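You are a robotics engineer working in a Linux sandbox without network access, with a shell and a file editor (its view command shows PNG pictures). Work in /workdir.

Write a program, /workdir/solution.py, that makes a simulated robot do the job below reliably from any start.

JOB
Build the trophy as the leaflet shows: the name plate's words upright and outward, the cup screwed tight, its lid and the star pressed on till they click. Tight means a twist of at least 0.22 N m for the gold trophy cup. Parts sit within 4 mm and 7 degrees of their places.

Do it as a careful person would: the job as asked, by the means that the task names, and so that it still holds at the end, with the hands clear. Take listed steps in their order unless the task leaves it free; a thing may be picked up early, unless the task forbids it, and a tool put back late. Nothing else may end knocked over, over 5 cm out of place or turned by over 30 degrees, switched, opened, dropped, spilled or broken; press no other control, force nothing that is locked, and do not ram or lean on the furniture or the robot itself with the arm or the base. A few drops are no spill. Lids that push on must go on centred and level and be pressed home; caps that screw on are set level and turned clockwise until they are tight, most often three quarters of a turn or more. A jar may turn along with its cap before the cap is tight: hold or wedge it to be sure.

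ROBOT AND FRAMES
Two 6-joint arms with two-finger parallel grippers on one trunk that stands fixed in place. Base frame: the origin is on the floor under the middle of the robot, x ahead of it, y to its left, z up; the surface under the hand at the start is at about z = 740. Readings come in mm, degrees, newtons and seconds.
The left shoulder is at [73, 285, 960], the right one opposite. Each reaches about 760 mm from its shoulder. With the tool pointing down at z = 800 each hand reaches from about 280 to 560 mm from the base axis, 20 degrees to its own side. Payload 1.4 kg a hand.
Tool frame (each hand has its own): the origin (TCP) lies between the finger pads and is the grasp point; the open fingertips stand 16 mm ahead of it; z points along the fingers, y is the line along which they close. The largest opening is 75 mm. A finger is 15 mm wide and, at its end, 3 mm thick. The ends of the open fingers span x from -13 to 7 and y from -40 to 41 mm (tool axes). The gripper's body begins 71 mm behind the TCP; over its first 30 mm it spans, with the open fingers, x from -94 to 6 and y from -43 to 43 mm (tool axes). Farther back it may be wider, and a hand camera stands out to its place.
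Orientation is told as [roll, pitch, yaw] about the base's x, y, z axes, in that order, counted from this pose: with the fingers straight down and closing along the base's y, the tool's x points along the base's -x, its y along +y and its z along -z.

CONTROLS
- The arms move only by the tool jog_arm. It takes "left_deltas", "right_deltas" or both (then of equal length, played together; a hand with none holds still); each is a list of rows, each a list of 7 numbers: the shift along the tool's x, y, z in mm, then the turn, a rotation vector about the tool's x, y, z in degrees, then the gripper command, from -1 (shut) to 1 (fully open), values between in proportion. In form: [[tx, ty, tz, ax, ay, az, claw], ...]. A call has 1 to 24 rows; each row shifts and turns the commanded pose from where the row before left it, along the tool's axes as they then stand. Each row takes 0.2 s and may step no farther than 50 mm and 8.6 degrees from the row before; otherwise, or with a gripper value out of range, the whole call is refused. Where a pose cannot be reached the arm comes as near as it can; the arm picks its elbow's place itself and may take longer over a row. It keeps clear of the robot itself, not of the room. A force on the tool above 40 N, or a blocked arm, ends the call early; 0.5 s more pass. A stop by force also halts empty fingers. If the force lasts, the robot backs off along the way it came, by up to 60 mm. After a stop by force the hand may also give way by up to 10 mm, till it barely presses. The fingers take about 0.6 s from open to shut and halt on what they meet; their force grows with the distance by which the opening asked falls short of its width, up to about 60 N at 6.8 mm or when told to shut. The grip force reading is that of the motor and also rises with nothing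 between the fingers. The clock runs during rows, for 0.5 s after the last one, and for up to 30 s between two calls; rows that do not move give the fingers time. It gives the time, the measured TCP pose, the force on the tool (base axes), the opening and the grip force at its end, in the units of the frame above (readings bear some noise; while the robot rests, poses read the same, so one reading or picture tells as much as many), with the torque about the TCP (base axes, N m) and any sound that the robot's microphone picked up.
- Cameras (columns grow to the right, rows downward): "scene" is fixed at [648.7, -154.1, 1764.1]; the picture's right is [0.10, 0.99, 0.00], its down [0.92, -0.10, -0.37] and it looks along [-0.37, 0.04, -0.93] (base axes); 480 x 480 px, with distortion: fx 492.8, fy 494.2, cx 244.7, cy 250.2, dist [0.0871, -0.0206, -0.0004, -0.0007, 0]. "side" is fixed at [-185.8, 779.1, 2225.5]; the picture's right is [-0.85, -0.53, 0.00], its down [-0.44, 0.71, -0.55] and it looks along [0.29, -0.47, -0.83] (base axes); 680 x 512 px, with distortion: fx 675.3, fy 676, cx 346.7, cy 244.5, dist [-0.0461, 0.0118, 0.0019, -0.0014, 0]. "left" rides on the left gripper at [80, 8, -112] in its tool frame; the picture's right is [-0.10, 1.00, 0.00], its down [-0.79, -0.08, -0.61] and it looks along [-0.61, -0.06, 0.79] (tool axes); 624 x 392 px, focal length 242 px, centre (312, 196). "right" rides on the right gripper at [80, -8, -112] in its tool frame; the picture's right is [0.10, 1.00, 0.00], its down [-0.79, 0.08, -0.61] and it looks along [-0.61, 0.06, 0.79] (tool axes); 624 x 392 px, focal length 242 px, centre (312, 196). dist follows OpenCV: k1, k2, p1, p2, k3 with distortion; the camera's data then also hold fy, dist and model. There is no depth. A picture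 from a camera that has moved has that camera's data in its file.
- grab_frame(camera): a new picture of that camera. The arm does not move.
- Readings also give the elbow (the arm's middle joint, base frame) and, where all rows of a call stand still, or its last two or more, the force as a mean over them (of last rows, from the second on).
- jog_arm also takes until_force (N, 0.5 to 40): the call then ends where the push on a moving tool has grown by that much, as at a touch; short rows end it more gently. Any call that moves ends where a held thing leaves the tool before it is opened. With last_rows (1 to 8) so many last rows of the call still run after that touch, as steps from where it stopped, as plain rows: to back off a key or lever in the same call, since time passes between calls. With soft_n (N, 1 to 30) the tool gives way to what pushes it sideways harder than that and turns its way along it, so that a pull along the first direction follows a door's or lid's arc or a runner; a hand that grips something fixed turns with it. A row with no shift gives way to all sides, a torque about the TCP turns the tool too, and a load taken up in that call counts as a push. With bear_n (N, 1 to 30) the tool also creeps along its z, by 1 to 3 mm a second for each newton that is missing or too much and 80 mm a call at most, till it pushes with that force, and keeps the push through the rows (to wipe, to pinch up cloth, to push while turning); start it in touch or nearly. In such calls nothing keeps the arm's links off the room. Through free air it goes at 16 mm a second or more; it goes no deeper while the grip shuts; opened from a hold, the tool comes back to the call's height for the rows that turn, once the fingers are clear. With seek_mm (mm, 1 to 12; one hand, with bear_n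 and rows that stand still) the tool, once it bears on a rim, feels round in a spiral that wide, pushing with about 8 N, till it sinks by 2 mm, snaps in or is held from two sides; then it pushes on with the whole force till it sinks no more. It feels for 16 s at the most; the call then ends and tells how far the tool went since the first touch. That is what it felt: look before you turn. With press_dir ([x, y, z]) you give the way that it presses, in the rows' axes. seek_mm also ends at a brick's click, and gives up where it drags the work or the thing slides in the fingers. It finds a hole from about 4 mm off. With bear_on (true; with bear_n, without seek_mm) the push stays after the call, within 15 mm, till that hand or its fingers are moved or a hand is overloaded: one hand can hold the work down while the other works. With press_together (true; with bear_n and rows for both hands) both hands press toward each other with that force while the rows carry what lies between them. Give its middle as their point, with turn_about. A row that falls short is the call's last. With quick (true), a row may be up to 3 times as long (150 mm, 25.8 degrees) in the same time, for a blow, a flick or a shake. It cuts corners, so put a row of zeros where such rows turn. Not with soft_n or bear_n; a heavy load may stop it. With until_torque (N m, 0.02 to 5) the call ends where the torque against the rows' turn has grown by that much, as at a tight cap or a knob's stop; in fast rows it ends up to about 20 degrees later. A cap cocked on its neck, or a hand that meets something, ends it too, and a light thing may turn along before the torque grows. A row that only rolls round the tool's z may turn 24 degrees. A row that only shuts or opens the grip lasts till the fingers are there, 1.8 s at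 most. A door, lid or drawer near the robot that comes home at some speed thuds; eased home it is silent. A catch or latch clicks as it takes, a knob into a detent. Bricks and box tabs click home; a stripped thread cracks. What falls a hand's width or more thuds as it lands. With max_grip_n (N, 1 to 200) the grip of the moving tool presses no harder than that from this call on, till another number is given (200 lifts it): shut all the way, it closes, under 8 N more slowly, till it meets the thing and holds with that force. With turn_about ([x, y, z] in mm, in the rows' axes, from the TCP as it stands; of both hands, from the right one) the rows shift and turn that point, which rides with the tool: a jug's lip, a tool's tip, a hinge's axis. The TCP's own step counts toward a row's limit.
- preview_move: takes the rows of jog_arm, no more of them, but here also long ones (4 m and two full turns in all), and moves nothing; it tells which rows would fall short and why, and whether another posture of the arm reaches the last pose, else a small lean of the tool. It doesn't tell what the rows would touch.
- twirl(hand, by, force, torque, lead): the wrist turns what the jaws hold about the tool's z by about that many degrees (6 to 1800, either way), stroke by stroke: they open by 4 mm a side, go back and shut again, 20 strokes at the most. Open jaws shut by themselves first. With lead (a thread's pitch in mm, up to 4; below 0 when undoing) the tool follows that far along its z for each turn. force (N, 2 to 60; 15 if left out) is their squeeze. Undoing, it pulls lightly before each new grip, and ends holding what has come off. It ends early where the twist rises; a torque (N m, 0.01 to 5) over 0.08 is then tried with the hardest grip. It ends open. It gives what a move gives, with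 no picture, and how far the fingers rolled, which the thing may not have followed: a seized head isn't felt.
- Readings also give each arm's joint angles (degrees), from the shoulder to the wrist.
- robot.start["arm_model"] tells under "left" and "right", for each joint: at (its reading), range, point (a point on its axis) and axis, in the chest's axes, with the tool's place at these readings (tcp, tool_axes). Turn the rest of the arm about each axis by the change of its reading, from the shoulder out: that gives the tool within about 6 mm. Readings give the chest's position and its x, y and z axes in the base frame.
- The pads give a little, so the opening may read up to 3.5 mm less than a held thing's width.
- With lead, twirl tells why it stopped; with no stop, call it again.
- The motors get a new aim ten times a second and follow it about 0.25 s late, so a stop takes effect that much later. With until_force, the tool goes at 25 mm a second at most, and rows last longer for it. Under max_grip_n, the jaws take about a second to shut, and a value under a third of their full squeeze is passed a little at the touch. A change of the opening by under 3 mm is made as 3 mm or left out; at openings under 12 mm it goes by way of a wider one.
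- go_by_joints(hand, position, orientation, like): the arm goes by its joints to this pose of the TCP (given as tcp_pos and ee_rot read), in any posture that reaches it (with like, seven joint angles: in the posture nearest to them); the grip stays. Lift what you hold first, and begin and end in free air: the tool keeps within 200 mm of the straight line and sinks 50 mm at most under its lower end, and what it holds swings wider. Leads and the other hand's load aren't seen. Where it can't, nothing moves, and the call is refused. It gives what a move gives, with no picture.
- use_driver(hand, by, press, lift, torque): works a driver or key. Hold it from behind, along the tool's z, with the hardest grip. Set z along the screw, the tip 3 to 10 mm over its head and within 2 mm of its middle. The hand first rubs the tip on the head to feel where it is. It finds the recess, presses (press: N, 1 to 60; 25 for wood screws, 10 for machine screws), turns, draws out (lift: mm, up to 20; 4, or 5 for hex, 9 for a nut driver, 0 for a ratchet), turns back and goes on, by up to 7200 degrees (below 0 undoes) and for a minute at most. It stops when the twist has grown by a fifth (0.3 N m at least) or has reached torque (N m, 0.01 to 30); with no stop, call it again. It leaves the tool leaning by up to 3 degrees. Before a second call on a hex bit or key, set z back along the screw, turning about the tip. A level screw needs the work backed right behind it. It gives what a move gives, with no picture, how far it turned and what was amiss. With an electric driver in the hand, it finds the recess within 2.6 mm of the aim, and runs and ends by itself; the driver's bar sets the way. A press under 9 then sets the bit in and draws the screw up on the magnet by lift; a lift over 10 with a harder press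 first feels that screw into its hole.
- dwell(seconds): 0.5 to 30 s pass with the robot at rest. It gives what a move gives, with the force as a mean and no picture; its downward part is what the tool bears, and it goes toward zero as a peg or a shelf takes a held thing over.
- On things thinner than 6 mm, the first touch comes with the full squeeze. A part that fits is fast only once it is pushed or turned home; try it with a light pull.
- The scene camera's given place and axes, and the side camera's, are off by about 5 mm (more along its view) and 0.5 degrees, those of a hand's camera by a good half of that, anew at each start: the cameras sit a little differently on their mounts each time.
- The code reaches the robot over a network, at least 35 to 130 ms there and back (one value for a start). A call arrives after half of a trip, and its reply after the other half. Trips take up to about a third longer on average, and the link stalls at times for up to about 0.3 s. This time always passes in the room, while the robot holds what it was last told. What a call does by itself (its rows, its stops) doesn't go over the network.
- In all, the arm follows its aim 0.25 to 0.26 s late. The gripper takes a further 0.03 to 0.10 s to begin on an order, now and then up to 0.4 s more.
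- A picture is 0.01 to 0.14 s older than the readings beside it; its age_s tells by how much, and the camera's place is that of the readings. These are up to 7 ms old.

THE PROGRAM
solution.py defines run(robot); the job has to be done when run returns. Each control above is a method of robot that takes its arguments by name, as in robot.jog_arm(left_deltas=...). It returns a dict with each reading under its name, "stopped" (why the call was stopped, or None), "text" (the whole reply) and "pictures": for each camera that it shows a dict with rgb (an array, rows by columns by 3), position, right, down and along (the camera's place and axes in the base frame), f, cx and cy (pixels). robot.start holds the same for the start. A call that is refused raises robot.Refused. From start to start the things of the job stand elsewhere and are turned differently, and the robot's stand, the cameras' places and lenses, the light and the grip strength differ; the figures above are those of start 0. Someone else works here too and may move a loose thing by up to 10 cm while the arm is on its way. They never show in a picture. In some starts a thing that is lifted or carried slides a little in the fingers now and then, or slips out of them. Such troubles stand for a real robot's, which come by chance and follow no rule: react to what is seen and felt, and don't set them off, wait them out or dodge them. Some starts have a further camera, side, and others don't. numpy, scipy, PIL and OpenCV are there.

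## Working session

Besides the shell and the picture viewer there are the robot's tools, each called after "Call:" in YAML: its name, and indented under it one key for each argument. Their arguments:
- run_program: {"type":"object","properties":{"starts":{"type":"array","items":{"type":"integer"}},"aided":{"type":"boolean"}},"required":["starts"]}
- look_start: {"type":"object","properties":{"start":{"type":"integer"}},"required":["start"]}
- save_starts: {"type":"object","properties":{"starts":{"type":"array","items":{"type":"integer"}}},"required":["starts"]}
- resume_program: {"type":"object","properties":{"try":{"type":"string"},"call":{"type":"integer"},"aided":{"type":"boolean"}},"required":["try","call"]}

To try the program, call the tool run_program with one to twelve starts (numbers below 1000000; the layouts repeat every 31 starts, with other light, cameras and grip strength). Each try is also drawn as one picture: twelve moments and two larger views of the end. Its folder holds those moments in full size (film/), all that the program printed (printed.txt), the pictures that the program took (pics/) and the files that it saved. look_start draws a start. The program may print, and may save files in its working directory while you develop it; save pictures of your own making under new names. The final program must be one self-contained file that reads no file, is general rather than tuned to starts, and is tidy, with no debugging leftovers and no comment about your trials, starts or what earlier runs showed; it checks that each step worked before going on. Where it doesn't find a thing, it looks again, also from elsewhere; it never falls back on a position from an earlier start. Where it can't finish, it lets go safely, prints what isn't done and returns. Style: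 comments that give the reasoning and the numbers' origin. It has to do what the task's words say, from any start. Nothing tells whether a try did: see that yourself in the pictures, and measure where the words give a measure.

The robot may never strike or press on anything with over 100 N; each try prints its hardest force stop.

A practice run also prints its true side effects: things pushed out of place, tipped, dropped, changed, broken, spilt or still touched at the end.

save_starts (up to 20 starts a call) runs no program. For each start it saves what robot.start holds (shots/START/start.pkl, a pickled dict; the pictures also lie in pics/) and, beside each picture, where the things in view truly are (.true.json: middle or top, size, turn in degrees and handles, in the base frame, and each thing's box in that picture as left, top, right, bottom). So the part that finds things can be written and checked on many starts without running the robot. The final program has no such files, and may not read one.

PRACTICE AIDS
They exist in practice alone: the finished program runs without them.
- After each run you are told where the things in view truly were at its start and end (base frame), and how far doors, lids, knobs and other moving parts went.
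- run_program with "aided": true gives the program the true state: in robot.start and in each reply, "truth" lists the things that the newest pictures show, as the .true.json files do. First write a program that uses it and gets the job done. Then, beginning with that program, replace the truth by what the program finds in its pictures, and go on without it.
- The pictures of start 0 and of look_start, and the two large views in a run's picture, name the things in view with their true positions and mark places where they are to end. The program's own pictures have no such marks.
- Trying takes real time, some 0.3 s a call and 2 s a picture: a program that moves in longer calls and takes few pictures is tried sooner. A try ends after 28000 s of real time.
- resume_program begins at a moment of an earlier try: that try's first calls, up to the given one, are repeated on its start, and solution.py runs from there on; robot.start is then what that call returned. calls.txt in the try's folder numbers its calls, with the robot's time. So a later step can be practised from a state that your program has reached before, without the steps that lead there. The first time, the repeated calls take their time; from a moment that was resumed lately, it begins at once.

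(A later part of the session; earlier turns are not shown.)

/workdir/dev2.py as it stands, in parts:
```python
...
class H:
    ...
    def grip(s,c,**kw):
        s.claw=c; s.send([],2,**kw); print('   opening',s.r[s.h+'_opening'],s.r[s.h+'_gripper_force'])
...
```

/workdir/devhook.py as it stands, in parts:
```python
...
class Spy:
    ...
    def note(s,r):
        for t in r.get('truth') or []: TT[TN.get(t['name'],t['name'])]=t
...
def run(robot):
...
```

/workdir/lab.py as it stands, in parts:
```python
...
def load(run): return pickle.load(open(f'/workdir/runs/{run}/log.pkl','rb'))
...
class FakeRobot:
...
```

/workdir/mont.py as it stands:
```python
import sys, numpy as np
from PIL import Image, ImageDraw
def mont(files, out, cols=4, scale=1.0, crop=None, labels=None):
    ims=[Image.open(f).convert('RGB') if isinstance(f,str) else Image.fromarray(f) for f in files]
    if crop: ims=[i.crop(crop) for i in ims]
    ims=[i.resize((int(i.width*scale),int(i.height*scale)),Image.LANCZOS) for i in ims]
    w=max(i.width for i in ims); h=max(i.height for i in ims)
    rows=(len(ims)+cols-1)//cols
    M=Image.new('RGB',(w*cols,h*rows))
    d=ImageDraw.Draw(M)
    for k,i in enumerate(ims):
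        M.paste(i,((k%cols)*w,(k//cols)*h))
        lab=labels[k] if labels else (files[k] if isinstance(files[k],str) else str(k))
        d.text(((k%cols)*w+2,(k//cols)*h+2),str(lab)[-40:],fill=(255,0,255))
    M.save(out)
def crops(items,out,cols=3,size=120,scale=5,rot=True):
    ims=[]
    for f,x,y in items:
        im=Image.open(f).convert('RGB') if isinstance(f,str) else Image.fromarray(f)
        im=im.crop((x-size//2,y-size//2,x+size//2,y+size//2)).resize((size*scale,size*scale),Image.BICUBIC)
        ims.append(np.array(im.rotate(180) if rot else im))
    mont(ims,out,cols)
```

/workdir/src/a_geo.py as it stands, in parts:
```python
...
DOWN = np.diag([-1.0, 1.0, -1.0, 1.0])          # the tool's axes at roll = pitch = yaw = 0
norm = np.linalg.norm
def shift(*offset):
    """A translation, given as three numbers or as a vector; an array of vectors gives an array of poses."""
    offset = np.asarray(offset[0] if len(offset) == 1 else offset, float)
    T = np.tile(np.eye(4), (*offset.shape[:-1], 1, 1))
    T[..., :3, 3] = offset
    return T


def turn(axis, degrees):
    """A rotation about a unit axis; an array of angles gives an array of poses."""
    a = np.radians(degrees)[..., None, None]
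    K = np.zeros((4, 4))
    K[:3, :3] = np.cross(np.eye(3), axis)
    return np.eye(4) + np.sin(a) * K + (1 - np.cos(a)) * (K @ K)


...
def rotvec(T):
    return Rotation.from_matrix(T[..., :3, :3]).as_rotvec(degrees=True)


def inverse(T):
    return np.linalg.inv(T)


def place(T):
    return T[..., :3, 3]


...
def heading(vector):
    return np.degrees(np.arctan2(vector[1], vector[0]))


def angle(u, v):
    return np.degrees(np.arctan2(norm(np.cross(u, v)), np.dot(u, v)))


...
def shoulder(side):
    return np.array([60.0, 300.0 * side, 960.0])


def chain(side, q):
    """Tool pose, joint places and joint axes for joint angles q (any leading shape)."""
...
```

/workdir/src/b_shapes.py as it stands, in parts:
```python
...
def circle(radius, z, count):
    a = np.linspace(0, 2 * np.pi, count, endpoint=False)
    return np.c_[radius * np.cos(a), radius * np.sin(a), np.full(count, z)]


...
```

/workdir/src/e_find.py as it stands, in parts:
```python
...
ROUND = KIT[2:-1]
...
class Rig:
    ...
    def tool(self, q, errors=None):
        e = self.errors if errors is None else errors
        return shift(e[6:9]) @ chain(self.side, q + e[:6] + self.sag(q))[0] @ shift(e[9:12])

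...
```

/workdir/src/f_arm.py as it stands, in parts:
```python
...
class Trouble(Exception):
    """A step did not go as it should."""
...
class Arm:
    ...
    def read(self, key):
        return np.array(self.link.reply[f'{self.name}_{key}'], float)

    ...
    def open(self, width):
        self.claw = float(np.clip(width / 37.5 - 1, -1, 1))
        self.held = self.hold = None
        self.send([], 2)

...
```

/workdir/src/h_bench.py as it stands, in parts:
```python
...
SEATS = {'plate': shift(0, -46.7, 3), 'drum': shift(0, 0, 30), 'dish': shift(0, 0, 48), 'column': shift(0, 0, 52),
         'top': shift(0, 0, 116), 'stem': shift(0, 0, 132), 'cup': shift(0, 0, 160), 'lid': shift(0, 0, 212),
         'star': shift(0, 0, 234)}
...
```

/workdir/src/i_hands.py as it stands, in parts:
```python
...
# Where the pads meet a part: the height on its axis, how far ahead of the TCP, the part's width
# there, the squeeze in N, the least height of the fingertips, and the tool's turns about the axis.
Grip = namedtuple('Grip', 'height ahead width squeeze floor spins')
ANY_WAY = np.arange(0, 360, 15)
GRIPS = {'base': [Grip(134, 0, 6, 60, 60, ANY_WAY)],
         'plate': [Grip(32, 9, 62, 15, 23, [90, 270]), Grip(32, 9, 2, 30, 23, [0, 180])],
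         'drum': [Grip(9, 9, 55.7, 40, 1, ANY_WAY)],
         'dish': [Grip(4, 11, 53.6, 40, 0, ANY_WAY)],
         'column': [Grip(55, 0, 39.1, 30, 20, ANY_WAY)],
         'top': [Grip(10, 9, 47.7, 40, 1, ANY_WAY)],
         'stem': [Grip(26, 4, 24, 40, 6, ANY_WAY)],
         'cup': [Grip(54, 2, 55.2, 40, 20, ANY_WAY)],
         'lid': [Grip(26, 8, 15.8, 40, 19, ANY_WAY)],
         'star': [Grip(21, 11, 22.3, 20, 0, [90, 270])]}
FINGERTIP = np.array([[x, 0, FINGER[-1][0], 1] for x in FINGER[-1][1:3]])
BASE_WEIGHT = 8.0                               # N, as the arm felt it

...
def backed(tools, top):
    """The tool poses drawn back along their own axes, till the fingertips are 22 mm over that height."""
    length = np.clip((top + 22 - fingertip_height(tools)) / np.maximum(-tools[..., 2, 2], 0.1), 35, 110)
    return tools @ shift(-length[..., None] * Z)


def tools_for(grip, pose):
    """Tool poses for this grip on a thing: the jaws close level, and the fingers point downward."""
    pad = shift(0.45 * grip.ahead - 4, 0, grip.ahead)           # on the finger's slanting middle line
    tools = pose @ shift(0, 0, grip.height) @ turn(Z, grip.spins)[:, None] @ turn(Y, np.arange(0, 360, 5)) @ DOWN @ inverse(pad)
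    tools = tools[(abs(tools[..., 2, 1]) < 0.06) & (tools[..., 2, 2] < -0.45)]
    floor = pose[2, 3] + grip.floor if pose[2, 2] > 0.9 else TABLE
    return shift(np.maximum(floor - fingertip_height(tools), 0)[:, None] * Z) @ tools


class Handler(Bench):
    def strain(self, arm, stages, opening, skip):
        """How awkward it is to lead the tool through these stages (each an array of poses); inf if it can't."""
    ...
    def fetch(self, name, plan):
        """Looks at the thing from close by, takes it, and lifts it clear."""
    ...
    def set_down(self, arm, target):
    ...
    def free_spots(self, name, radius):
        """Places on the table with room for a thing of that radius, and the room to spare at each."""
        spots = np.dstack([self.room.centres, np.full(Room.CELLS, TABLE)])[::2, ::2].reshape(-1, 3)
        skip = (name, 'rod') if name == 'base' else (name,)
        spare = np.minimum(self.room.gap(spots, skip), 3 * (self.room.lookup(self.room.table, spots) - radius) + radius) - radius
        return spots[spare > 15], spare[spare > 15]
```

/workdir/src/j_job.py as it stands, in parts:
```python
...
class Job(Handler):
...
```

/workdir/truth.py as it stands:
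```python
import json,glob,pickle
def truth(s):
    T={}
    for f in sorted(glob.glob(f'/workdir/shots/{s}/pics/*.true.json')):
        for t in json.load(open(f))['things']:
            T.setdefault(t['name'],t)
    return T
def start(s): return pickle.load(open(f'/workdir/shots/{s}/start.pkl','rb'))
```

Call:
run_program:
  starts: [0,1,2,3,4,5,6,7,8,9,10,11]
  aided: true

```text
start 0: the program ran to its end; ended at 102 s after 55 calls; force stops 0; side effects: none; picture: runs/028_start0/film.png
truly, at the start (base frame, mm): trophy base middle [336.0, -165.0, 824.0], turned -98.0 degrees; silver name plate middle [467.0, 98.0, 763.0], turned -94.0 degrees; white marble drum middle [492.0, -93.0, 749.0], turned -76.0 degrees; gold column dish middle [357.0, -427.0, 746.0], turned -138.0 degrees; blue column middle [388.0, -14.0, 775.0], turned -54.0 degrees; silver column top middle [494.0, -198.0, 748.0], turned 39.0 degrees; gold cup stem middle [370.0, 119.0, 754.0], turned 31.0 degrees; gold trophy cup middle [231.0, -478.0, 769.0], turned -164.0 degrees; gold cup lid middle [263.0, -345.0, 755.0], turned -144.0 degrees; red star middle [226.0, 285.0, 746.0], turned -9.0 degrees; parts stand middle [466.0, 73.0, 747.0], turned -94.0 degrees; leaflet middle [663.0, -20.0, 873.0], turned -90.0 degrees
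truly, at the end (base frame, mm): trophy base middle [336.0, -165.0, 824.0], turned -98.0 degrees; silver name plate middle [467.0, 98.0, 763.0], turned -94.0 degrees; white marble drum middle [492.0, -93.0, 749.0], turned -76.0 degrees; gold column dish middle [357.0, -427.0, 746.0], turned -138.0 degrees; blue column middle [388.0, -14.0, 775.0], turned -54.0 degrees; silver column top middle [494.0, -198.0, 748.0], turned 39.0 degrees; gold cup stem middle [370.0, 119.0, 754.0], turned 31.0 degrees; gold trophy cup middle [231.0, -478.0, 769.0], turned -164.0 degrees; gold cup lid middle [263.0, -345.0, 755.0], turned -144.0 degrees; red star middle [226.0, 285.0, 746.0], turned -9.0 degrees
-- survey call 55 clock 101.8 cpu 48
  frame [-6.17 -4.99] 0.41 scale 1.01 missing set() base:0.7/0 plate:1.3 drum:0.6 dish:2.6 column:0.5 top:0.2 stem:1.7 cup:5.0 lid:2.8 star:6.7/0 stand:0.8/0
[  0.99   0.17  -0.96  -3.17   1.32  -0.97 -19.42   1.36  10.02   0.36   0.06  -0.21   0.02  -0.43  -0.01] [-0.19  0.19 -0.05  0.3  -0.06 -0.58]
[-0.82 -0.34  0.87  4.52 -0.44 -1.17 17.48  0.95 -0.65 -0.44  0.78  0.25  0.04 -0.3  -0.23] [-0.05 -0.05 -0.2   0.13  0.31  0.53]

start 1: the program ran to its end; ended at 106 s after 55 calls; force stops 0; side effects: none; picture: runs/028_start1/film.png
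truly, at the start (base frame, mm): trophy base middle [224.0, -150.0, 824.0], turned 44.0 degrees; silver name plate middle [503.0, 53.0, 763.0], turned -122.0 degrees; white marble drum middle [286.0, 10.0, 749.0], turned 126.0 degrees; gold column dish middle [229.0, -316.0, 746.0], turned -61.0 degrees; blue column middle [481.0, -102.0, 775.0], turned 111.0 degrees; silver column top middle [361.0, -159.0, 748.0], turned -65.0 degrees; gold cup stem middle [290.0, 170.0, 754.0], turned 14.0 degrees; gold trophy cup middle [366.0, -302.0, 769.0], turned 15.0 degrees; gold cup lid middle [474.0, -217.0, 755.0], turned -163.0 degrees; red star middle [491.0, 161.0, 746.0], turned 47.0 degrees; parts stand middle [490.0, 31.0, 747.0], turned -122.0 degrees; leaflet middle [675.0, -186.0, 873.0], turned -89.0 degrees
truly, at the end (base frame, mm): trophy base middle [224.0, -150.0, 824.0], turned 44.0 degrees; silver name plate middle [503.0, 53.0, 763.0], turned -122.0 degrees; white marble drum middle [286.0, 10.0, 749.0], turned 126.0 degrees; gold column dish middle [229.0, -316.0, 746.0], turned -61.0 degrees; blue column middle [481.0, -102.0, 775.0], turned 111.0 degrees; silver column top middle [361.0, -159.0, 748.0], turned -65.0 degrees; gold cup stem middle [290.0, 170.0, 754.0], turned 14.0 degrees; gold trophy cup middle [366.0, -302.0, 769.0], turned 15.0 degrees; gold cup lid middle [474.0, -217.0, 755.0], turned -163.0 degrees; red star middle [491.0, 161.0, 746.0], turned 47.0 degrees
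-- survey call 55 clock 105.5 cpu 47
  frame [6.39 0.96] -0.13 scale 0.44 missing set() base:0.2/-0 plate:0.5 drum:0.8 dish:2.2 column:0.5 top:0.7 stem:1.9 cup:0.5 lid:0.5 star:1.5/-0 stand:0.6/0
[ 0.28 -0.14 -0.13 -1.39  1.73  0.43  0.73 -2.15  3.07 -0.07 -0.21  0.29  0.14 -0.24  0.05] [ 0.01 -0.04 -0.11  0.2  -0.03  0.  ]
[-0.23 -0.69  0.38  0.12 -0.04  0.23  9.65  3.64  0.53 -0.09  0.32  0.27  0.07 -0.23 -0.09] [-0.07  0.09 -0.12  0.26 -0.06 -0.07]

start 2: the program ran to its end; ended at 100 s after 55 calls; force stops 0; side effects: none; picture: runs/028_start2/film.png
truly, at the start (base frame, mm): trophy base middle [352.0, -35.0, 824.0], turned -110.0 degrees; silver name plate middle [490.0, 82.0, 763.0], turned -117.0 degrees; white marble drum middle [585.0, 203.0, 749.0], turned 88.0 degrees; gold column dish middle [387.0, -370.0, 746.0], turned 35.0 degrees; blue column middle [484.0, -106.0, 775.0], turned 40.0 degrees; silver column top middle [479.0, -493.0, 748.0], turned -139.0 degrees; gold cup stem middle [270.0, 204.0, 754.0], turned 130.0 degrees; gold trophy cup middle [353.0, -192.0, 769.0], turned 178.0 degrees; gold cup lid middle [482.0, -284.0, 755.0], turned 4.0 degrees; red star middle [478.0, -183.0, 746.0], turned 51.0 degrees; parts stand middle [479.0, 60.0, 747.0], turned -117.0 degrees; leaflet middle [712.0, -162.0, 873.0], turned -92.0 degrees
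truly, at the end (base frame, mm): trophy base middle [352.0, -35.0, 824.0], turned -110.0 degrees; silver name plate middle [490.0, 82.0, 763.0], turned -117.0 degrees; white marble drum middle [585.0, 203.0, 749.0], turned 88.0 degrees; gold column dish middle [387.0, -370.0, 746.0], turned 35.0 degrees; blue column middle [484.0, -106.0, 775.0], turned 40.0 degrees; silver column top middle [479.0, -493.0, 748.0], turned -139.0 degrees; gold cup stem middle [270.0, 204.0, 754.0], turned 130.0 degrees; gold trophy cup middle [353.0, -192.0, 769.0], turned 178.0 degrees; gold cup lid middle [482.0, -284.0, 755.0], turned 4.0 degrees; red star middle [478.0, -183.0, 746.0], turned 51.0 degrees
-- survey call 55 clock 100.3 cpu 52
  frame [-0.02  3.6 ] -0.53 scale 0.37 missing set() base:0.4/0 plate:0.8 drum:0.8 dish:1.8 column:0.7 top:0.5 stem:2.5 cup:0.6 lid:1.1 star:0.8/-0 stand:0.5/0
[-0.6  -0.29  0.24  2.9   1.12 -0.21 10.65 -8.35  2.49 -0.65 -1.07  0.08  0.18 -0.36  0.3 ] [ 0.03 -0.06  0.1  -0.18  0.02 -0.03]
[-0.05 -0.53 -0.05 -2.1  -1.64  1.42 -7.35 -3.4   2.49  0.95 -0.11  0.2   0.29 -0.13  0.04] [-0.13  0.08 -0.23  0.1  -0.02 -0.06]

start 3: the program ran to its end; ended at 98 s after 55 calls; force stops 0; side effects: none; picture: runs/028_start3/film.png
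truly, at the start (base frame, mm): trophy base middle [511.0, 77.0, 824.0], turned 71.0 degrees; silver name plate middle [656.0, 66.0, 763.0], turned -67.0 degrees; white marble drum middle [535.0, -41.0, 749.0], turned 146.0 degrees; gold column dish middle [569.0, -242.0, 746.0], turned -12.0 degrees; blue column middle [426.0, 220.0, 775.0], turned 158.0 degrees; silver column top middle [546.0, -432.0, 748.0], turned -72.0 degrees; gold cup stem middle [417.0, 288.0, 754.0], turned 175.0 degrees; gold trophy cup middle [409.0, -118.0, 769.0], turned 80.0 degrees; gold cup lid middle [653.0, -246.0, 755.0], turned 17.0 degrees; red star middle [501.0, 229.0, 746.0], turned -135.0 degrees
truly, at the end (base frame, mm): trophy base middle [511.0, 77.0, 824.0], turned 71.0 degrees; silver name plate middle [656.0, 66.0, 763.0], turned -67.0 degrees; white marble drum middle [535.0, -41.0, 749.0], turned 146.0 degrees; gold column dish middle [569.0, -242.0, 746.0], turned -12.0 degrees; blue column middle [426.0, 220.0, 775.0], turned 158.0 degrees; silver column top middle [546.0, -432.0, 748.0], turned -72.0 degrees; gold cup stem middle [417.0, 288.0, 754.0], turned 175.0 degrees; gold trophy cup middle [409.0, -118.0, 769.0], turned 80.0 degrees; gold cup lid middle [653.0, -246.0, 755.0], turned 17.0 degrees; red star middle [501.0, 229.0, 746.0], turned -135.0 degrees
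-- survey call 55 clock 97.9 cpu 52
  frame [3.06 0.63] 0.09 scale 0.15 missing set() base:0.5/-0 plate:0.4 drum:0.3 dish:0.3 column:0.9 top:1.0 stem:0.8 cup:0.2 lid:0.6 star:0.3/-0 stand:0.8/0
[ 0.2  -0.83  0.17 -1.99  0.58 -1.26 -3.29 -0.3   0.25  0.58 -0.03  0.31 -0.12 -0.07  0.02] [ 0.26  0.16 -0.09 -0.04  0.    0.18]
[-0.09 -0.8   0.24  0.92 -0.11 -2.64 10.4   0.8  -1.2   0.58 -0.69  0.35  0.28 -0.14  0.17] [ 0.1  -0.07  0.11  0.02 -0.45 -0.02]

start 4: the program ran to its end; ended at 102 s after 55 calls; force stops 0; side effects: none; picture: runs/028_start4/film.png
truly, at the start (base frame, mm): trophy base middle [280.0, -112.0, 824.0], turned -68.0 degrees; silver name plate middle [452.0, 154.0, 763.0], turned -88.0 degrees; white marble drum middle [384.0, 172.0, 749.0], turned 93.0 degrees; gold column dish middle [462.0, -328.0, 746.0], turned -117.0 degrees; blue column middle [265.0, 433.0, 775.0], turned 2.0 degrees; silver column top middle [451.0, -88.0, 748.0], turned 149.0 degrees; gold cup stem middle [216.0, 178.0, 754.0], turned -50.0 degrees; gold trophy cup middle [401.0, -167.0, 769.0], turned -88.0 degrees; gold cup lid middle [330.0, 5.0, 755.0], turned 27.0 degrees; red star middle [468.0, 3.0, 746.0], turned 60.0 degrees; parts stand middle [454.0, 129.0, 747.0], turned -88.0 degrees; leaflet middle [646.0, -21.0, 873.0], turned -88.0 degrees
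truly, at the end (base frame, mm): trophy base middle [280.0, -112.0, 824.0], turned -68.0 degrees; silver name plate middle [452.0, 154.0, 763.0], turned -88.0 degrees; white marble drum middle [384.0, 172.0, 749.0], turned 93.0 degrees; gold column dish middle [462.0, -328.0, 746.0], turned -117.0 degrees; blue column middle [265.0, 433.0, 775.0], turned 2.0 degrees; silver column top middle [451.0, -88.0, 748.0], turned 149.0 degrees; gold cup stem middle [216.0, 178.0, 754.0], turned -50.0 degrees; gold trophy cup middle [401.0, -167.0, 769.0], turned -88.0 degrees; gold cup lid middle [330.0, 5.0, 755.0], turned 27.0 degrees; red star middle [468.0, 3.0, 746.0], turned 60.0 degrees; parts stand middle [454.0, 129.0, 747.0], turned -88.0 degrees
-- survey call 55 clock 102.3 cpu 56
  frame [-6.07 -5.68] 0.21 scale 0.44 missing set() base:1.2/-0 plate:0.7 drum:0.4 dish:0.9 column:3.9 top:0.6 stem:0.7 cup:0.8 lid:0.2 star:0.5/-0 stand:0.8/1
[-0.34 -0.26 -0.27  0.58 -1.43  6.17 -2.19 -2.09  1.21 -0.   -0.94  0.17  0.1  -0.47  0.2 ] [ 0.05 -0.12 -0.05  0.02  0.07 -0.24]
[-0.16 -0.63  0.41  2.69  1.55 -1.87  6.02  1.53 -0.5   0.26  0.6   0.09  0.22 -0.1  -0.18] [ 0.09 -0.16  0.16 -0.18  0.35 -0.1 ]

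start 5: the program ran to its end; ended at 100 s after 55 calls; force stops 0; side effects: none; picture: runs/028_start5/film.png
truly, at the start (base frame, mm): trophy base middle [628.0, 55.0, 824.0], turned -88.0 degrees; silver name plate middle [617.0, 242.0, 763.0], turned -104.0 degrees; white marble drum middle [428.0, 23.0, 749.0], turned -159.0 degrees; gold column dish middle [461.0, -132.0, 746.0], turned -54.0 degrees; blue column middle [517.0, 318.0, 775.0], turned 146.0 degrees; silver column top middle [568.0, -102.0, 748.0], turned -6.0 degrees; gold cup stem middle [425.0, 262.0, 754.0], turned -11.0 degrees; gold trophy cup middle [467.0, 145.0, 769.0], turned -30.0 degrees; gold cup lid middle [554.0, -313.0, 755.0], turned -35.0 degrees; red star middle [381.0, 121.0, 746.0], turned -58.0 degrees; parts stand middle [612.0, 217.0, 747.0], turned -104.0 degrees
truly, at the end (base frame, mm): trophy base middle [628.0, 55.0, 824.0], turned -88.0 degrees; silver name plate middle [617.0, 242.0, 763.0], turned -104.0 degrees; white marble drum middle [428.0, 23.0, 749.0], turned -159.0 degrees; gold column dish middle [461.0, -132.0, 746.0], turned -54.0 degrees; blue column middle [517.0, 318.0, 775.0], turned 146.0 degrees; silver column top middle [568.0, -102.0, 748.0], turned -6.0 degrees; gold cup stem middle [425.0, 262.0, 754.0], turned -11.0 degrees; gold trophy cup middle [467.0, 145.0, 769.0], turned -30.0 degrees; gold cup lid middle [554.0, -313.0, 755.0], turned -35.0 degrees; red star middle [381.0, 121.0, 746.0], turned -58.0 degrees
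-- survey call 55 clock 100.0 cpu 47
  frame [-6.1  -2.83] 0.16 scale 0.59 missing set() base:0.5/1 plate:1.3 drum:0.9 dish:1.7 column:2.0 top:1.5 stem:1.0 cup:0.2 lid:1.9 star:0.7/0 stand:1.2/-0
[ 0.5  -0.78  0.4  -0.34  1.52  0.78 -3.78 -1.26  1.75  0.09  0.73  0.31 -0.27 -0.34 -0.21] [-0.04 -0.01 -0.07  0.16 -0.02 -0.24]
[-0.12 -0.66  0.06  2.39  0.58  1.89  2.46 -1.3  -0.92  0.16  0.28  0.22  0.2  -0.09 -0.06] [ 0.18  0.12 -0.07 -0.06  0.    0.82]

start 6: the program ran to its end; ended at 104 s after 55 calls; force stops 0; side effects: none; picture: runs/028_start6/film.png
truly, at the start (base frame, mm): trophy base middle [512.0, -230.0, 824.0], turned 1.0 degrees; silver name plate middle [549.0, -47.0, 763.0], turned -66.0 degrees; white marble drum middle [460.0, 166.0, 749.0], turned -95.0 degrees; gold column dish middle [481.0, -345.0, 746.0], turned 18.0 degrees; blue column middle [331.0, -42.0, 775.0], turned -104.0 degrees; silver column top middle [445.0, -465.0, 748.0], turned -33.0 degrees; gold cup stem middle [354.0, 62.0, 754.0], turned 65.0 degrees; gold trophy cup middle [456.0, -56.0, 769.0], turned -102.0 degrees; gold cup lid middle [378.0, -211.0, 755.0], turned -113.0 degrees; red star middle [447.0, 56.0, 746.0], turned 156.0 degrees; parts stand middle [559.0, -70.0, 747.0], turned -66.0 degrees
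truly, at the end (base frame, mm): trophy base middle [512.0, -230.0, 824.0], turned 1.0 degrees; silver name plate middle [549.0, -47.0, 763.0], turned -66.0 degrees; white marble drum middle [460.0, 166.0, 749.0], turned -95.0 degrees; gold column dish middle [481.0, -345.0, 746.0], turned 18.0 degrees; blue column middle [331.0, -42.0, 775.0], turned -104.0 degrees; silver column top middle [445.0, -465.0, 748.0], turned -33.0 degrees; gold cup stem middle [354.0, 62.0, 754.0], turned 65.0 degrees; gold trophy cup middle [456.0, -56.0, 769.0], turned -102.0 degrees; gold cup lid middle [378.0, -211.0, 755.0], turned -113.0 degrees; red star middle [447.0, 56.0, 746.0], turned 156.0 degrees
-- survey call 55 clock 103.6 cpu 51
  frame [-1.21  1.38] -0.29 scale 0.67 missing set() base:0.6/0 plate:0.9 drum:2.0 dish:1.5 column:1.1 top:2.6 stem:1.1 cup:0.5 lid:0.8 star:0.7/-0 stand:1.0/-0
[-0.48 -0.24 -0.05  1.1  -0.98  2.4   2.15  2.39  1.18 -0.11 -0.52  0.28 -0.08 -0.3   0.12] [ 0.03  0.05  0.01 -0.01  0.02  0.26]
[-0.23 -0.06 -0.56 -1.4  -1.06  1.83 -8.97 -1.86  7.24  0.01  0.59 -0.1   0.04 -0.07 -0.14] [-0.11  0.25 -0.   -0.02 -0.93  0.05]

start 7: the program ran to its end; ended at 102 s after 55 calls; force stops 0; side effects: none; picture: runs/028_start7/film.png
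truly, at the start (base frame, mm): trophy base middle [500.0, -76.0, 824.0], turned -135.0 degrees; silver name plate middle [705.0, 24.0, 763.0], turned -120.0 degrees; white marble drum middle [520.0, 194.0, 749.0], turned -67.0 degrees; gold column dish middle [486.0, -213.0, 746.0], turned 164.0 degrees; blue column middle [610.0, -115.0, 775.0], turned -48.0 degrees; silver column top middle [354.0, -416.0, 748.0], turned -174.0 degrees; gold cup stem middle [430.0, -153.0, 754.0], turned 48.0 degrees; gold trophy cup middle [554.0, 47.0, 769.0], turned -149.0 degrees; gold cup lid middle [344.0, 4.0, 755.0], turned 115.0 degrees; red star middle [375.0, -92.0, 746.0], turned -45.0 degrees
truly, at the end (base frame, mm): trophy base middle [500.0, -76.0, 824.0], turned -135.0 degrees; silver name plate middle [705.0, 24.0, 763.0], turned -120.0 degrees; white marble drum middle [520.0, 194.0, 749.0], turned -67.0 degrees; gold column dish middle [486.0, -213.0, 746.0], turned 164.0 degrees; blue column middle [610.0, -115.0, 775.0], turned -48.0 degrees; silver column top middle [354.0, -416.0, 748.0], turned -174.0 degrees; gold cup stem middle [430.0, -153.0, 754.0], turned 48.0 degrees; gold trophy cup middle [554.0, 47.0, 769.0], turned -149.0 degrees; gold cup lid middle [344.0, 4.0, 755.0], turned 115.0 degrees; red star middle [375.0, -92.0, 746.0], turned -45.0 degrees; ribbon spool middle [382.0, -693.0, 754.0], turned -128.0 degrees
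-- survey call 55 clock 101.6 cpu 53
  frame [-0.53  3.03] -0.17 scale 0.5 missing set() base:0.3/0 plate:0.6 drum:1.9 dish:1.1 column:0.8 top:2.3 stem:0.1 cup:0.5 lid:1.3 star:0.7/0 stand:0.2/0
[ 0.43 -0.41 -0.1   1.29  2.76 -0.89  2.52 -2.93  1.06  0.53 -0.48  0.26  0.02 -0.18  0.14] [-0.13 -0.02  0.21 -0.19 -0.01 -0.12]
[ 0.3  -1.02  0.9   0.22  0.26 -1.14  7.88  0.52 -0.28  0.12 -0.58  0.48  0.28 -0.2   0.15] [-0.11  0.08 -0.28  0.4  -0.52 -0.2 ]

start 8: the program ran to its end; ended at 104 s after 55 calls; force stops 0; side effects: none; picture: runs/028_start8/film.png
truly, at the start (base frame, mm): trophy base middle [316.0, -122.0, 824.0], turned 13.0 degrees; silver name plate middle [580.0, 2.0, 763.0], turned -71.0 degrees; white marble drum middle [336.0, 79.0, 749.0], turned 4.0 degrees; gold column dish middle [489.0, -349.0, 746.0], turned -119.0 degrees; blue column middle [456.0, 321.0, 775.0], turned 109.0 degrees; silver column top middle [361.0, -422.0, 748.0], turned -136.0 degrees; gold cup stem middle [448.0, -67.0, 754.0], turned 97.0 degrees; gold trophy cup middle [464.0, -247.0, 769.0], turned 40.0 degrees; gold cup lid middle [614.0, -383.0, 755.0], turned -8.0 degrees; red star middle [567.0, -265.0, 746.0], turned -158.0 degrees; parts stand middle [589.0, -21.0, 747.0], turned -71.0 degrees
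truly, at the end (base frame, mm): trophy base middle [316.0, -122.0, 824.0], turned 13.0 degrees; silver name plate middle [580.0, 2.0, 763.0], turned -71.0 degrees; white marble drum middle [336.0, 79.0, 749.0], turned 4.0 degrees; gold column dish middle [489.0, -349.0, 746.0], turned -119.0 degrees; blue column middle [456.0, 321.0, 775.0], turned 109.0 degrees; silver column top middle [361.0, -422.0, 748.0], turned -136.0 degrees; gold cup stem middle [448.0, -67.0, 754.0], turned 97.0 degrees; gold trophy cup middle [464.0, -247.0, 769.0], turned 40.0 degrees; gold cup lid middle [614.0, -383.0, 755.0], turned -8.0 degrees; red star middle [567.0, -265.0, 746.0], turned -158.0 degrees
-- survey call 55 clock 103.6 cpu 52
  frame [-9.04  2.2 ] -0.52 scale 0.42 missing set() base:1.1/-0 plate:1.2 drum:0.9 dish:0.6 column:2.7 top:1.8 stem:0.3 cup:0.9 lid:0.6 star:0.6/-0 stand:0.3/0
[ 0.01 -0.3  -0.08  4.15  1.87  0.16  5.28 -3.69 -1.46 -0.11  0.27  0.21 -0.18 -0.29 -0.08] [-0.    0.07 -0.08  0.09 -0.06  0.02]
[ 0.22 -0.77  0.3   2.01 -0.39 -2.53  2.8   2.31 -1.45  0.07  0.83  0.29  0.   -0.17 -0.26] [-0.08  0.07 -0.01  0.11  0.02 -0.01]

start 9: the program ran to its end; ended at 102 s after 55 calls; force stops 0; side effects: none; picture: runs/028_start9/film.png
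truly, at the start (base frame, mm): trophy base middle [412.0, 34.0, 824.0], turned 174.0 degrees; silver name plate middle [661.0, 16.0, 763.0], turned -73.0 degrees; white marble drum middle [446.0, -225.0, 749.0], turned 159.0 degrees; gold column dish middle [562.0, -49.0, 746.0], turned -163.0 degrees; blue column middle [575.0, 187.0, 775.0], turned -39.0 degrees; silver column top middle [565.0, -454.0, 748.0], turned -41.0 degrees; gold cup stem middle [465.0, -87.0, 754.0], turned 45.0 degrees; gold trophy cup middle [576.0, -311.0, 769.0], turned 152.0 degrees; gold cup lid middle [664.0, -156.0, 755.0], turned 167.0 degrees; red star middle [498.0, 219.0, 746.0], turned -85.0 degrees; parts stand middle [669.0, -8.0, 747.0], turned -73.0 degrees
truly, at the end (base frame, mm): trophy base middle [412.0, 34.0, 824.0], turned 174.0 degrees; silver name plate middle [661.0, 16.0, 763.0], turned -73.0 degrees; white marble drum middle [446.0, -225.0, 749.0], turned 159.0 degrees; gold column dish middle [562.0, -49.0, 746.0], turned -163.0 degrees; blue column middle [575.0, 187.0, 775.0], turned -39.0 degrees; silver column top middle [565.0, -454.0, 748.0], turned -41.0 degrees; gold cup stem middle [465.0, -87.0, 754.0], turned 45.0 degrees; gold trophy cup middle [576.0, -311.0, 769.0], turned 152.0 degrees; gold cup lid middle [664.0, -156.0, 755.0], turned 167.0 degrees; red star middle [498.0, 219.0, 746.0], turned -85.0 degrees
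-- survey call 55 clock 102.2 cpu 52
  frame [ 4.45 -1.95] 0.27 scale -0.53 missing set() base:1.2/0 plate:0.3 drum:1.2 dish:0.5 column:1.0 top:1.9 stem:0.5 cup:1.2 lid:1.5 star:1.7/-0 stand:1.3/-1
[-0.23 -0.14 -0.83 -0.02 -1.02  0.53  2.89 -0.08  3.04  0.61 -0.56 -0.16  0.1   0.11  0.15] [ 0.07 -0.17  0.13  0.    0.04  0.07]
[-0.88 -0.91  0.63 -3.21 -1.82  0.96 -5.55 -0.04  0.3   0.67  0.1   0.35  0.44 -0.03 -0.02] [ 0.01  0.21 -0.18  0.2   0.03  0.02]

start 10: the program ran to its end; ended at 104 s after 55 calls; force stops 0; side effects: none; picture: runs/028_start10/film.png
truly, at the start (base frame, mm): trophy base middle [545.0, -64.0, 824.0], turned -177.0 degrees; silver name plate middle [635.0, 188.0, 763.0], turned -92.0 degrees; white marble drum middle [395.0, 49.0, 749.0], turned 31.0 degrees; gold column dish middle [401.0, -56.0, 746.0], turned 87.0 degrees; blue column middle [438.0, 237.0, 775.0], turned 73.0 degrees; silver column top middle [525.0, -343.0, 748.0], turned 171.0 degrees; gold cup stem middle [499.0, 141.0, 754.0], turned 50.0 degrees; gold trophy cup middle [550.0, 66.0, 769.0], turned 164.0 degrees; gold cup lid middle [511.0, -221.0, 755.0], turned -90.0 degrees; red star middle [584.0, 316.0, 746.0], turned 112.0 degrees; parts stand middle [635.0, 163.0, 747.0], turned -92.0 degrees
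truly, at the end (base frame, mm): trophy base middle [545.0, -64.0, 824.0], turned -177.0 degrees; silver name plate middle [635.0, 188.0, 763.0], turned -92.0 degrees; white marble drum middle [395.0, 49.0, 749.0], turned 31.0 degrees; gold column dish middle [401.0, -56.0, 746.0], turned 87.0 degrees; blue column middle [438.0, 237.0, 775.0], turned 73.0 degrees; silver column top middle [525.0, -343.0, 748.0], turned 171.0 degrees; gold cup stem middle [499.0, 141.0, 754.0], turned 50.0 degrees; gold trophy cup middle [550.0, 66.0, 769.0], turned 164.0 degrees; gold cup lid middle [511.0, -221.0, 755.0], turned -90.0 degrees; red star middle [584.0, 316.0, 746.0], turned 112.0 degrees
-- survey call 55 clock 103.6 cpu 51
  frame [2.58 6.49] -0.47 scale 0.57 missing set() base:0.9/0 plate:1.3 drum:0.8 dish:0.8 column:1.5 top:2.1 stem:0.3 cup:0.1 lid:1.4 star:1.8/-1 stand:0.9/-0
[-0.36  0.01 -0.91  2.18  0.78  0.05  5.46  1.76  2.94  0.26 -0.37 -0.06  0.13 -0.09  0.1 ] [-0.05 -0.18 -0.01  0.21 -0.   -0.  ]
[-0.06 -0.24  0.06 -3.41 -2.91  2.55 -7.47 -5.49  5.44  0.03  0.15  0.18  0.25 -0.12 -0.02] [-0.17  0.05  0.01  0.09 -0.06 -0.15]

start 11: the program ran to its end; ended at 103 s after 55 calls; force stops 0; side effects: none; picture: runs/028_start11/film.png
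truly, at the start (base frame, mm): trophy base middle [351.0, -21.0, 824.0], turned -94.0 degrees; silver name plate middle [463.0, 231.0, 763.0], turned -79.0 degrees; white marble drum middle [339.0, 208.0, 749.0], turned 169.0 degrees; gold column dish middle [345.0, 124.0, 746.0], turned -174.0 degrees; blue column middle [555.0, 380.0, 775.0], turned -74.0 degrees; silver column top middle [448.0, -308.0, 748.0], turned -82.0 degrees; gold cup stem middle [412.0, 78.0, 754.0], turned 63.0 degrees; gold trophy cup middle [552.0, -168.0, 769.0], turned -141.0 degrees; gold cup lid middle [488.0, 68.0, 755.0], turned 138.0 degrees; red star middle [221.0, 28.0, 746.0], turned 63.0 degrees; parts stand middle [469.0, 206.0, 747.0], turned -79.0 degrees
truly, at the end (base frame, mm): trophy base middle [351.0, -21.0, 824.0], turned -94.0 degrees; silver name plate middle [463.0, 231.0, 763.0], turned -79.0 degrees; white marble drum middle [339.0, 208.0, 749.0], turned 169.0 degrees; gold column dish middle [345.0, 124.0, 746.0], turned -174.0 degrees; blue column middle [555.0, 380.0, 775.0], turned -74.0 degrees; silver column top middle [448.0, -308.0, 748.0], turned -82.0 degrees; gold cup stem middle [412.0, 78.0, 754.0], turned 63.0 degrees; gold trophy cup middle [552.0, -168.0, 769.0], turned -141.0 degrees; gold cup lid middle [488.0, 68.0, 755.0], turned 138.0 degrees; red star middle [221.0, 28.0, 746.0], turned 63.0 degrees; parts stand middle [469.0, 206.0, 747.0], turned -79.0 degrees
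-- survey call 55 clock 102.8 cpu 58
  frame [12.11 -5.17] 0.94 scale 0.36 missing set() base:0.9/-0 plate:0.8 drum:0.7 dish:0.3 column:1.5 top:1.3 stem:0.5 cup:1.0 lid:0.5 star:0.6/0 stand:0.9/-0
[ -0.77   0.07  -0.78  -5.29  -3.9   -1.37 -10.58   0.17   7.3    0.58  -0.41   0.03   0.07   0.13   0.13] [ 0.09  0.08  0.01  0.03 -0.01  0.05]
[-1.02 -0.3  -0.24 -0.58  0.45 -1.62  1.51  3.88  2.42 -0.1   0.81  0.07 -0.02 -0.11 -0.24] [-0.11  0.04  0.03  0.11 -0.09  0.  ]
```

```bash
cd /workdir && cat >> lab.py <<'E'
def saved(run,call=None):
    D=load(run); st=D['states'][call] if call else D['end']; s=int(run.split('start')[1]); b=Job(FakeRobot(start(s%31)))
    b.built=list(st['built']); b.room.walls,b.room.boards,b.room.table=st['maps']
    for a,d in zip(b.arms,st['arms']):
        d=dict(d); a.rig.errors=d.pop('errors'); a.rig.mount=d.pop('mount'); a.__dict__.update(d)
        H=chain(a.side,a.command)[0]; b.link.reply=dict(b.link.reply); b.link.reply[a.name+'_tcp_pos']=place(H); b.link.reply[a.name+'_ee_rot']=Rotation.from_matrix((H@inverse(DOWN))[:3,:3]).as_euler('xyz',degrees=True)
    for n,p in st['poses'].items(): b.note(n,p)
    return b,D
def chartim(b,k=3):
    r=b.room; im=np.zeros((110,180,3),np.uint8); im[...,1]=np.clip(r.table*.5+80*(r.table>0),0,255); im[...,0]=200*(r.walls<0); im[...,2]=255*(r.boards<0)
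    im=cv2.resize(im,None,fx=k,fy=k,interpolation=cv2.INTER_NEAREST)
    for n,ps in r.posts.items():
        for x,y,rad,top in ps: cv2.circle(im,(int((y+905)/10*k),int((x+5)/10*k)),int(rad/10*k),(255,255,255),1)
    for s in (1,-1): cv2.circle(im,(int((300*s+905)/10*k),6*k),30*k,(128,128,128),1)
    return im[:90*k,10*k:170*k].copy()
E
export OMP_NUM_THREADS=1 OPENBLAS_NUM_THREADS=1; cat > tmp/t3.py <<'E'
exec(open('/workdir/lab.py').read())
ims=[]
for s in range(12):
    b,D=saved(f'028_start{s}'); ims.append(chartim(b))
    out=[]
    for arm in b.arms:
        for gi,g in enumerate(GRIPS['plate']):
            tools=tools_for(g,b.poses['plate'])
            c=b.strain(arm,[tools,backed(tools,b.top('plate')),shift(20*Z)@tools],min(g.width+24,75),('plate','stand'))
            tl=np.degrees(np.arctan2(tools[:,2,0]*-1,-tools[:,2,2]))
            if (c<np.inf).any(): out.append(f"{arm.name[0]}{'ef'[gi]} "+' '.join(f"{t:.0f}:{x:.1f}" for t,x in zip(tl,c) if x<np.inf and (gi==0 and t>36 or gi==1 and (t<-14 or t>50))))
    print(s,' | '.join(out)[:120])
mont(ims,'tmp/m.png',3)
E
python tmp/t3.py
```

```text
0 le 60:3.8 55:1.7 50:0.5 45:0.4 40:0.3 | lf 60:5.8 55:4.4 -15:1.9 -20:2.1 -25:2.3 -30:2.6 -35:3.0 -40:3.4 -45:3.8 -50:4.3
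1 le 60:0.8 55:0.0 50:0.0 45:0.0 40:0.0 | lf -15:1.5 -20:2.3 -25:4.7 | re 60:7.1 55:4.6 50:3.9 45:4.0 40:6.4 | rf 60:1.6 5
2 le 60:1.2 55:0.0 50:0.0 45:0.0 40:0.0 | lf -15:1.2 -20:1.3 -25:1.5 -30:1.7 -35:3.4 -15:1.3 -20:1.4 -25:1.6 -30:1.8 -35:2
3 lf 60:2.6 55:2.2 | re 50:9.3
4 le 60:2.3 55:0.9 50:0.7 45:0.6 40:0.5 | lf -15:0.8 -20:0.9 -25:2.4 60:5.9 55:4.3 -15:1.6 -20:1.8 -25:2.0 -30:2.2 -35:2.5
5 le 60:2.2 55:2.2 50:2.3 45:2.5 40:1.5
6 le 60:5.2 55:4.6 50:4.4 45:6.6 | lf 60:1.4 55:1.1 | re 60:0.6 55:0.3 50:0.4 45:0.2 40:0.0
7 le 60:0.3 55:0.3
8 le 50:2.5 45:1.7 40:1.4 | lf 60:2.5 55:2.0 | re 50:1.0 45:0.1 40:0.1
9 le 60:2.7 55:6.8 | re 60:2.3 55:0.2 50:0.6
10 le 50:1.0 45:0.1 40:0.0
11 le 55:4.0 50:0.7 45:0.6 40:0.5 | lf -15:0.9 -20:2.5 60:5.4 55:4.0 -15:1.7 -20:1.8 -25:1.9 -30:2.2 -35:2.4 -40:2.8 -45:3.
```

View /workdir/tmp/m.png

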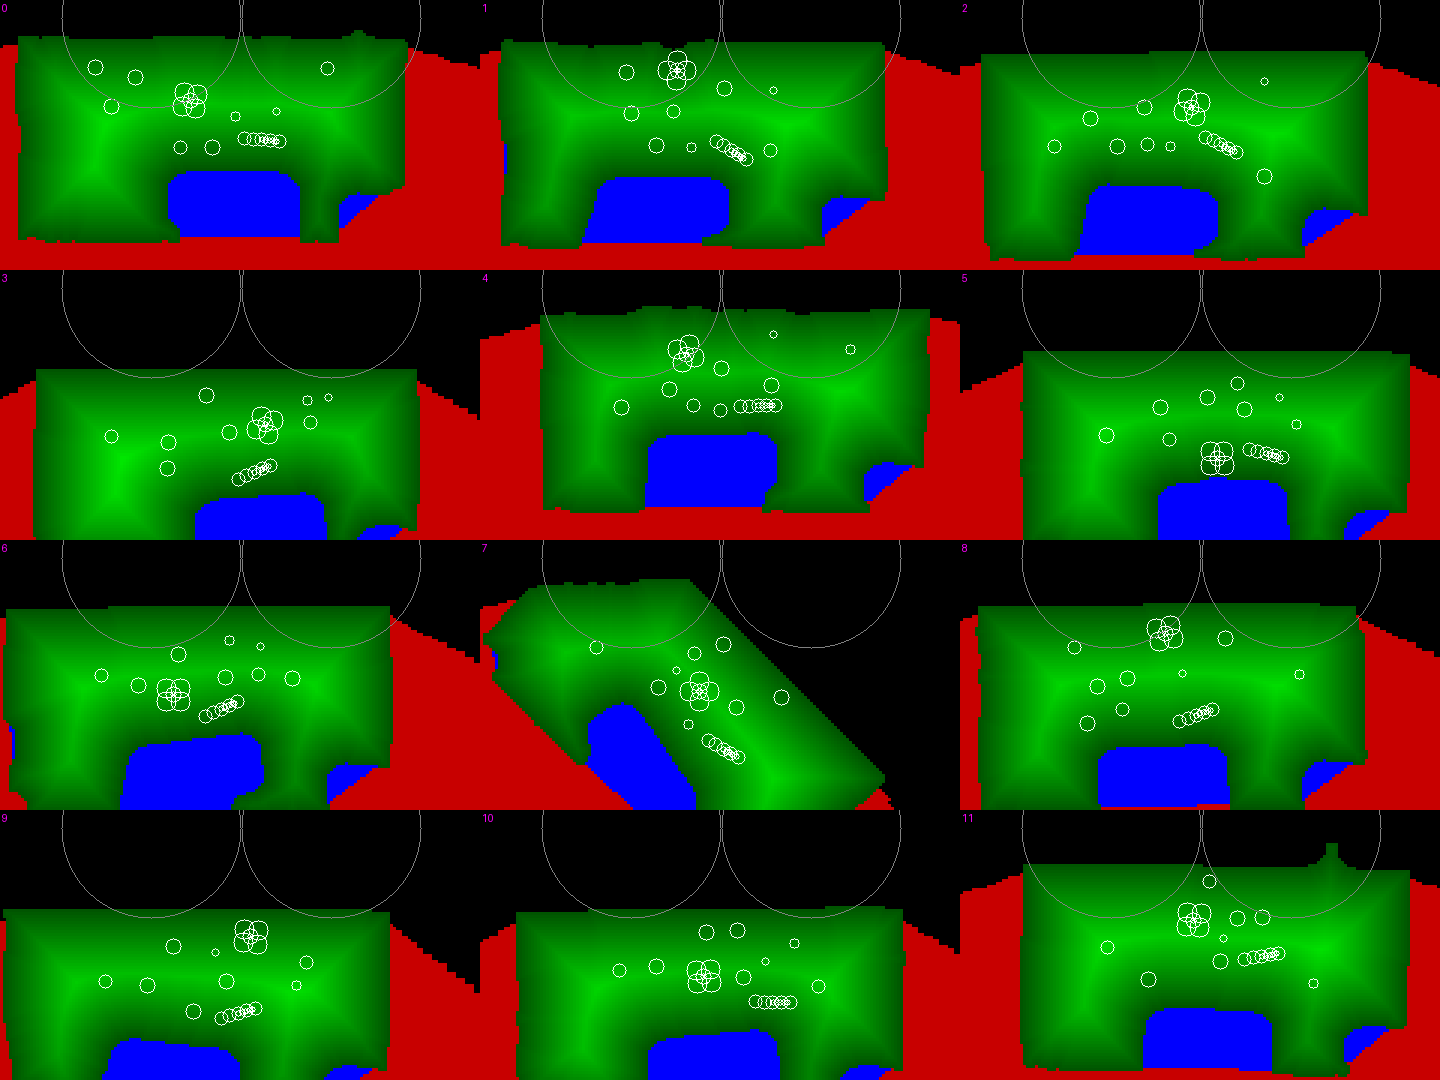

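```bash
cd /workdir && python - <<'E'
def sub(f,a,b,n=1):
    s=open(f).read(); assert a in s,(f,a); open(f,'w').write(s.replace(a,b,n))
f='src/i_hands.py'
sub(f,'''# there, the squeeze in N, the least height of the fingertips, and the tool's turns about the axis.
Grip = namedtuple('Grip', 'height ahead width squeeze floor spins')
ANY_WAY = np.arange(0, 360, 15)
GRIPS = {'base': [Grip(134, 0, 6, 60, 60, ANY_WAY)],
         'plate': [Grip(32, 9, 62, 15, 23, [90, 270]), Grip(32, 9, 2, 30, 23, [0, 180])],
         'drum': [Grip(9, 9, 55.7, 40, 1, ANY_WAY)],
         'dish': [Grip(4, 11, 53.6, 40, 0, ANY_WAY)],
         'column': [Grip(55, 0, 39.1, 30, 20, ANY_WAY)],
         'top': [Grip(10, 9, 47.7, 40, 1, ANY_WAY)],
         'stem': [Grip(26, 4, 24, 40, 6, ANY_WAY)],
         'cup': [Grip(54, 2, 55.2, 40, 20, ANY_WAY)],
         'lid': [Grip(26, 8, 15.8, 40, 19, ANY_WAY)],
''','''# there, the squeeze in N, the least height of the fingertips, and the tool's turns about the axis
# and leans from it. The plate's leans are those that keep the hand off the rod behind its holder.
ANY_WAY = np.arange(0, 360, 15)
Grip = namedtuple('Grip', 'height ahead width squeeze floor spins leans', defaults=(ANY_WAY, np.arange(0, 360, 5)))
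GRIPS = {'base': [Grip(134, 0, 6, 60, 60)],
         'plate': [Grip(32, 9, 62, 15, 23, [90], np.arange(40, 120, 5)),
                   Grip(32, 9, 2, 30, 23, [0, 180], np.r_[-50:-10:5, 60])],
         'drum': [Grip(9, 9, 55.7, 40, 1)],
         'dish': [Grip(4, 11, 53.6, 40, 0)],
         'column': [Grip(55, 0, 39.1, 30, 20)],
         'top': [Grip(10, 9, 47.7, 40, 1)],
         'stem': [Grip(26, 4, 24, 40, 6)],
         'cup': [Grip(54, 2, 55.2, 40, 20)],
         'lid': [Grip(26, 8, 15.8, 40, 19)],
''')
sub(f,"turn(Y, np.arange(0, 360, 5)) @ DOWN","turn(Y, -grip.leans) @ DOWN")
E
cat > src/j_job.py <<'E'


# ---------------------------------------------------------------------------------------------
# The job.
# ---------------------------------------------------------------------------------------------

def all_ways(spots, rest=np.eye(4)):
    """Poses on these spots, in every heading."""
    return (shift(spots)[:, None] @ turn(Z, ANY_WAY) @ rest).reshape(-1, 4, 4)


class Job(Handler):
    def site_prices(self, spots):
        """How ill each spot suits the building: cup, lid and star need an upright tool high over it."""
        prices = []
        for arm in self.arms:
            radius = norm((spots - shoulder(arm.side))[:, :2], axis=1)
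            far = sum(norm((place(T) - shoulder(arm.side))[:2]) > 570 for name, T in self.poses.items() if name in ROUND)
            prices.append(((radius - 285) / 35) ** 2 + 0.7 * far)
        return np.min(prices, 0)

    def move(self, name, targets, prices=0.0):
        plan = self.plan(name, targets, prices)
        if plan is None:
            raise Trouble(f'there is no way to move the {name}')
        print('  move', name, plan.arm.name, round(plan.cost, 1), place(plan.target), heading(plan.target[:3, 0]), angle(plan.tool[:3, 2], -Z))  #DBG
        self.fetch(name, plan)
        self.set_down(plan.arm, plan.target)

    def plate_plan(self):
        return self.plan('plate', self.poses['base'][None] @ SEATS['plate'], rises=(0, 45), skip=('base',))

    def site_for_plate(self):
        """A pose for the base in which the plate can be brought to its holder, if possible on a good site."""
        here = self.poses['base']
        spots, spare = self.free_spots('base', 66)
        prices = np.minimum(self.site_prices(spots), 18) + (np.maximum(90 - spare, 0) / 30) ** 2
        try:
            for _ in range(12):
                self.note('base', None)
                wish = self.plan('plate', all_ways(spots, SEATS['plate']), np.repeat(prices, len(ANY_WAY)), (0, 45))
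                if wish is None:
                    break
                self.note('base', wish.target @ inverse(SEATS['plate']))
                plan = self.plate_plan()
                if plan and plan.cost < wish.cost + 2:
                    return self.poses['base']
                prices[norm(spots - place(self.poses['base']), axis=1) < 50] += 10
        finally:
            self.note('base', here)
        raise Trouble('the plate is out of reach')

    def turn_base_for_plate(self):
        site = self.site_for_plate()
        for _ in range(2):
            self.move('base', site @ turn(Z, ANY_WAY), 30 * (ANY_WAY > 0))
            if norm(rotvec(site @ inverse(self.poses['base']))) < 10:
                break
E
export OMP_NUM_THREADS=1 OPENBLAS_NUM_THREADS=1; cat > tmp/t3.py <<'E'
exec(open('/workdir/lab.py').read())
for s in range(12):
    b,D=saved(f'028_start{s}'); t=time.time()
    try: site=b.site_for_plate()
    except Trouble as e: print(s,e); continue
    p=b.plan('base',site@turn(Z,ANY_WAY),30*(ANY_WAY>0))
    b.note('base',site); pp=b.plate_plan()
    print(s,place(site)[:2],round(heading(site[:3,0])),b.site_prices(place(site)[None]),'base',p and (p.arm.name,round(p.cost,1),round(angle(p.tool[:3,2],-Z))),'plate',pp.arm.name,round(pp.cost,1),pp.grip.width,round(angle(pp.tool[:3,2],-Z)),round(time.time()-t,1))
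E
python tmp/t3.py
```

```text
0 [ 320. -180.] -150 [0.] base ('right', np.float64(0.2), 0) plate left 3.5 62 40 0.6
1 [340. 360.] 0 [2.8] base ('left', np.float64(2.2), 15) plate left 4.5 2 20 0.4
2 [260. -60.] 150 [1.31] base ('left', np.float64(0.6), 5) plate left 5.3 62 40 0.4
3 [ 420. -320.] -150 [6.76] base ('right', np.float64(31.4), 30) plate left 6.9 62 55 0.3
4 [360. 320.] 0 [1.6] base ('left', np.float64(0.3), 10) plate left 3.2 2 20 0.4
5 [ 360. -300.] -150 [2.28] base ('right', np.float64(4.6), 50) plate left 4.5 62 40 0.2
6 [340. 320.] -30 [2.12] base ('right', np.float64(11.2), 60) plate right 3.1 62 40 0.2
7 [ 320. -260.] -150 [2.49] base ('right', np.float64(0.4), 15) plate left 5.1 62 55 0.2
8 [ 300. -160.] -150 [0.74] base ('right', np.float64(1.6), 5) plate left 4.4 62 40 0.3
9 [ 400. -360.] -120 [4.36] base ('right', np.float64(2.3), 15) plate right 6.1 62 50 0.4
10 [400. 400.] -60 [5.33] base ('left', np.float64(3.6), 35) plate left 3.2 62 40 0.2
11 [300. 360.] 15 [2.55] base ('left', np.float64(0.7), 15) plate left 4.6 2 20 0.8
```

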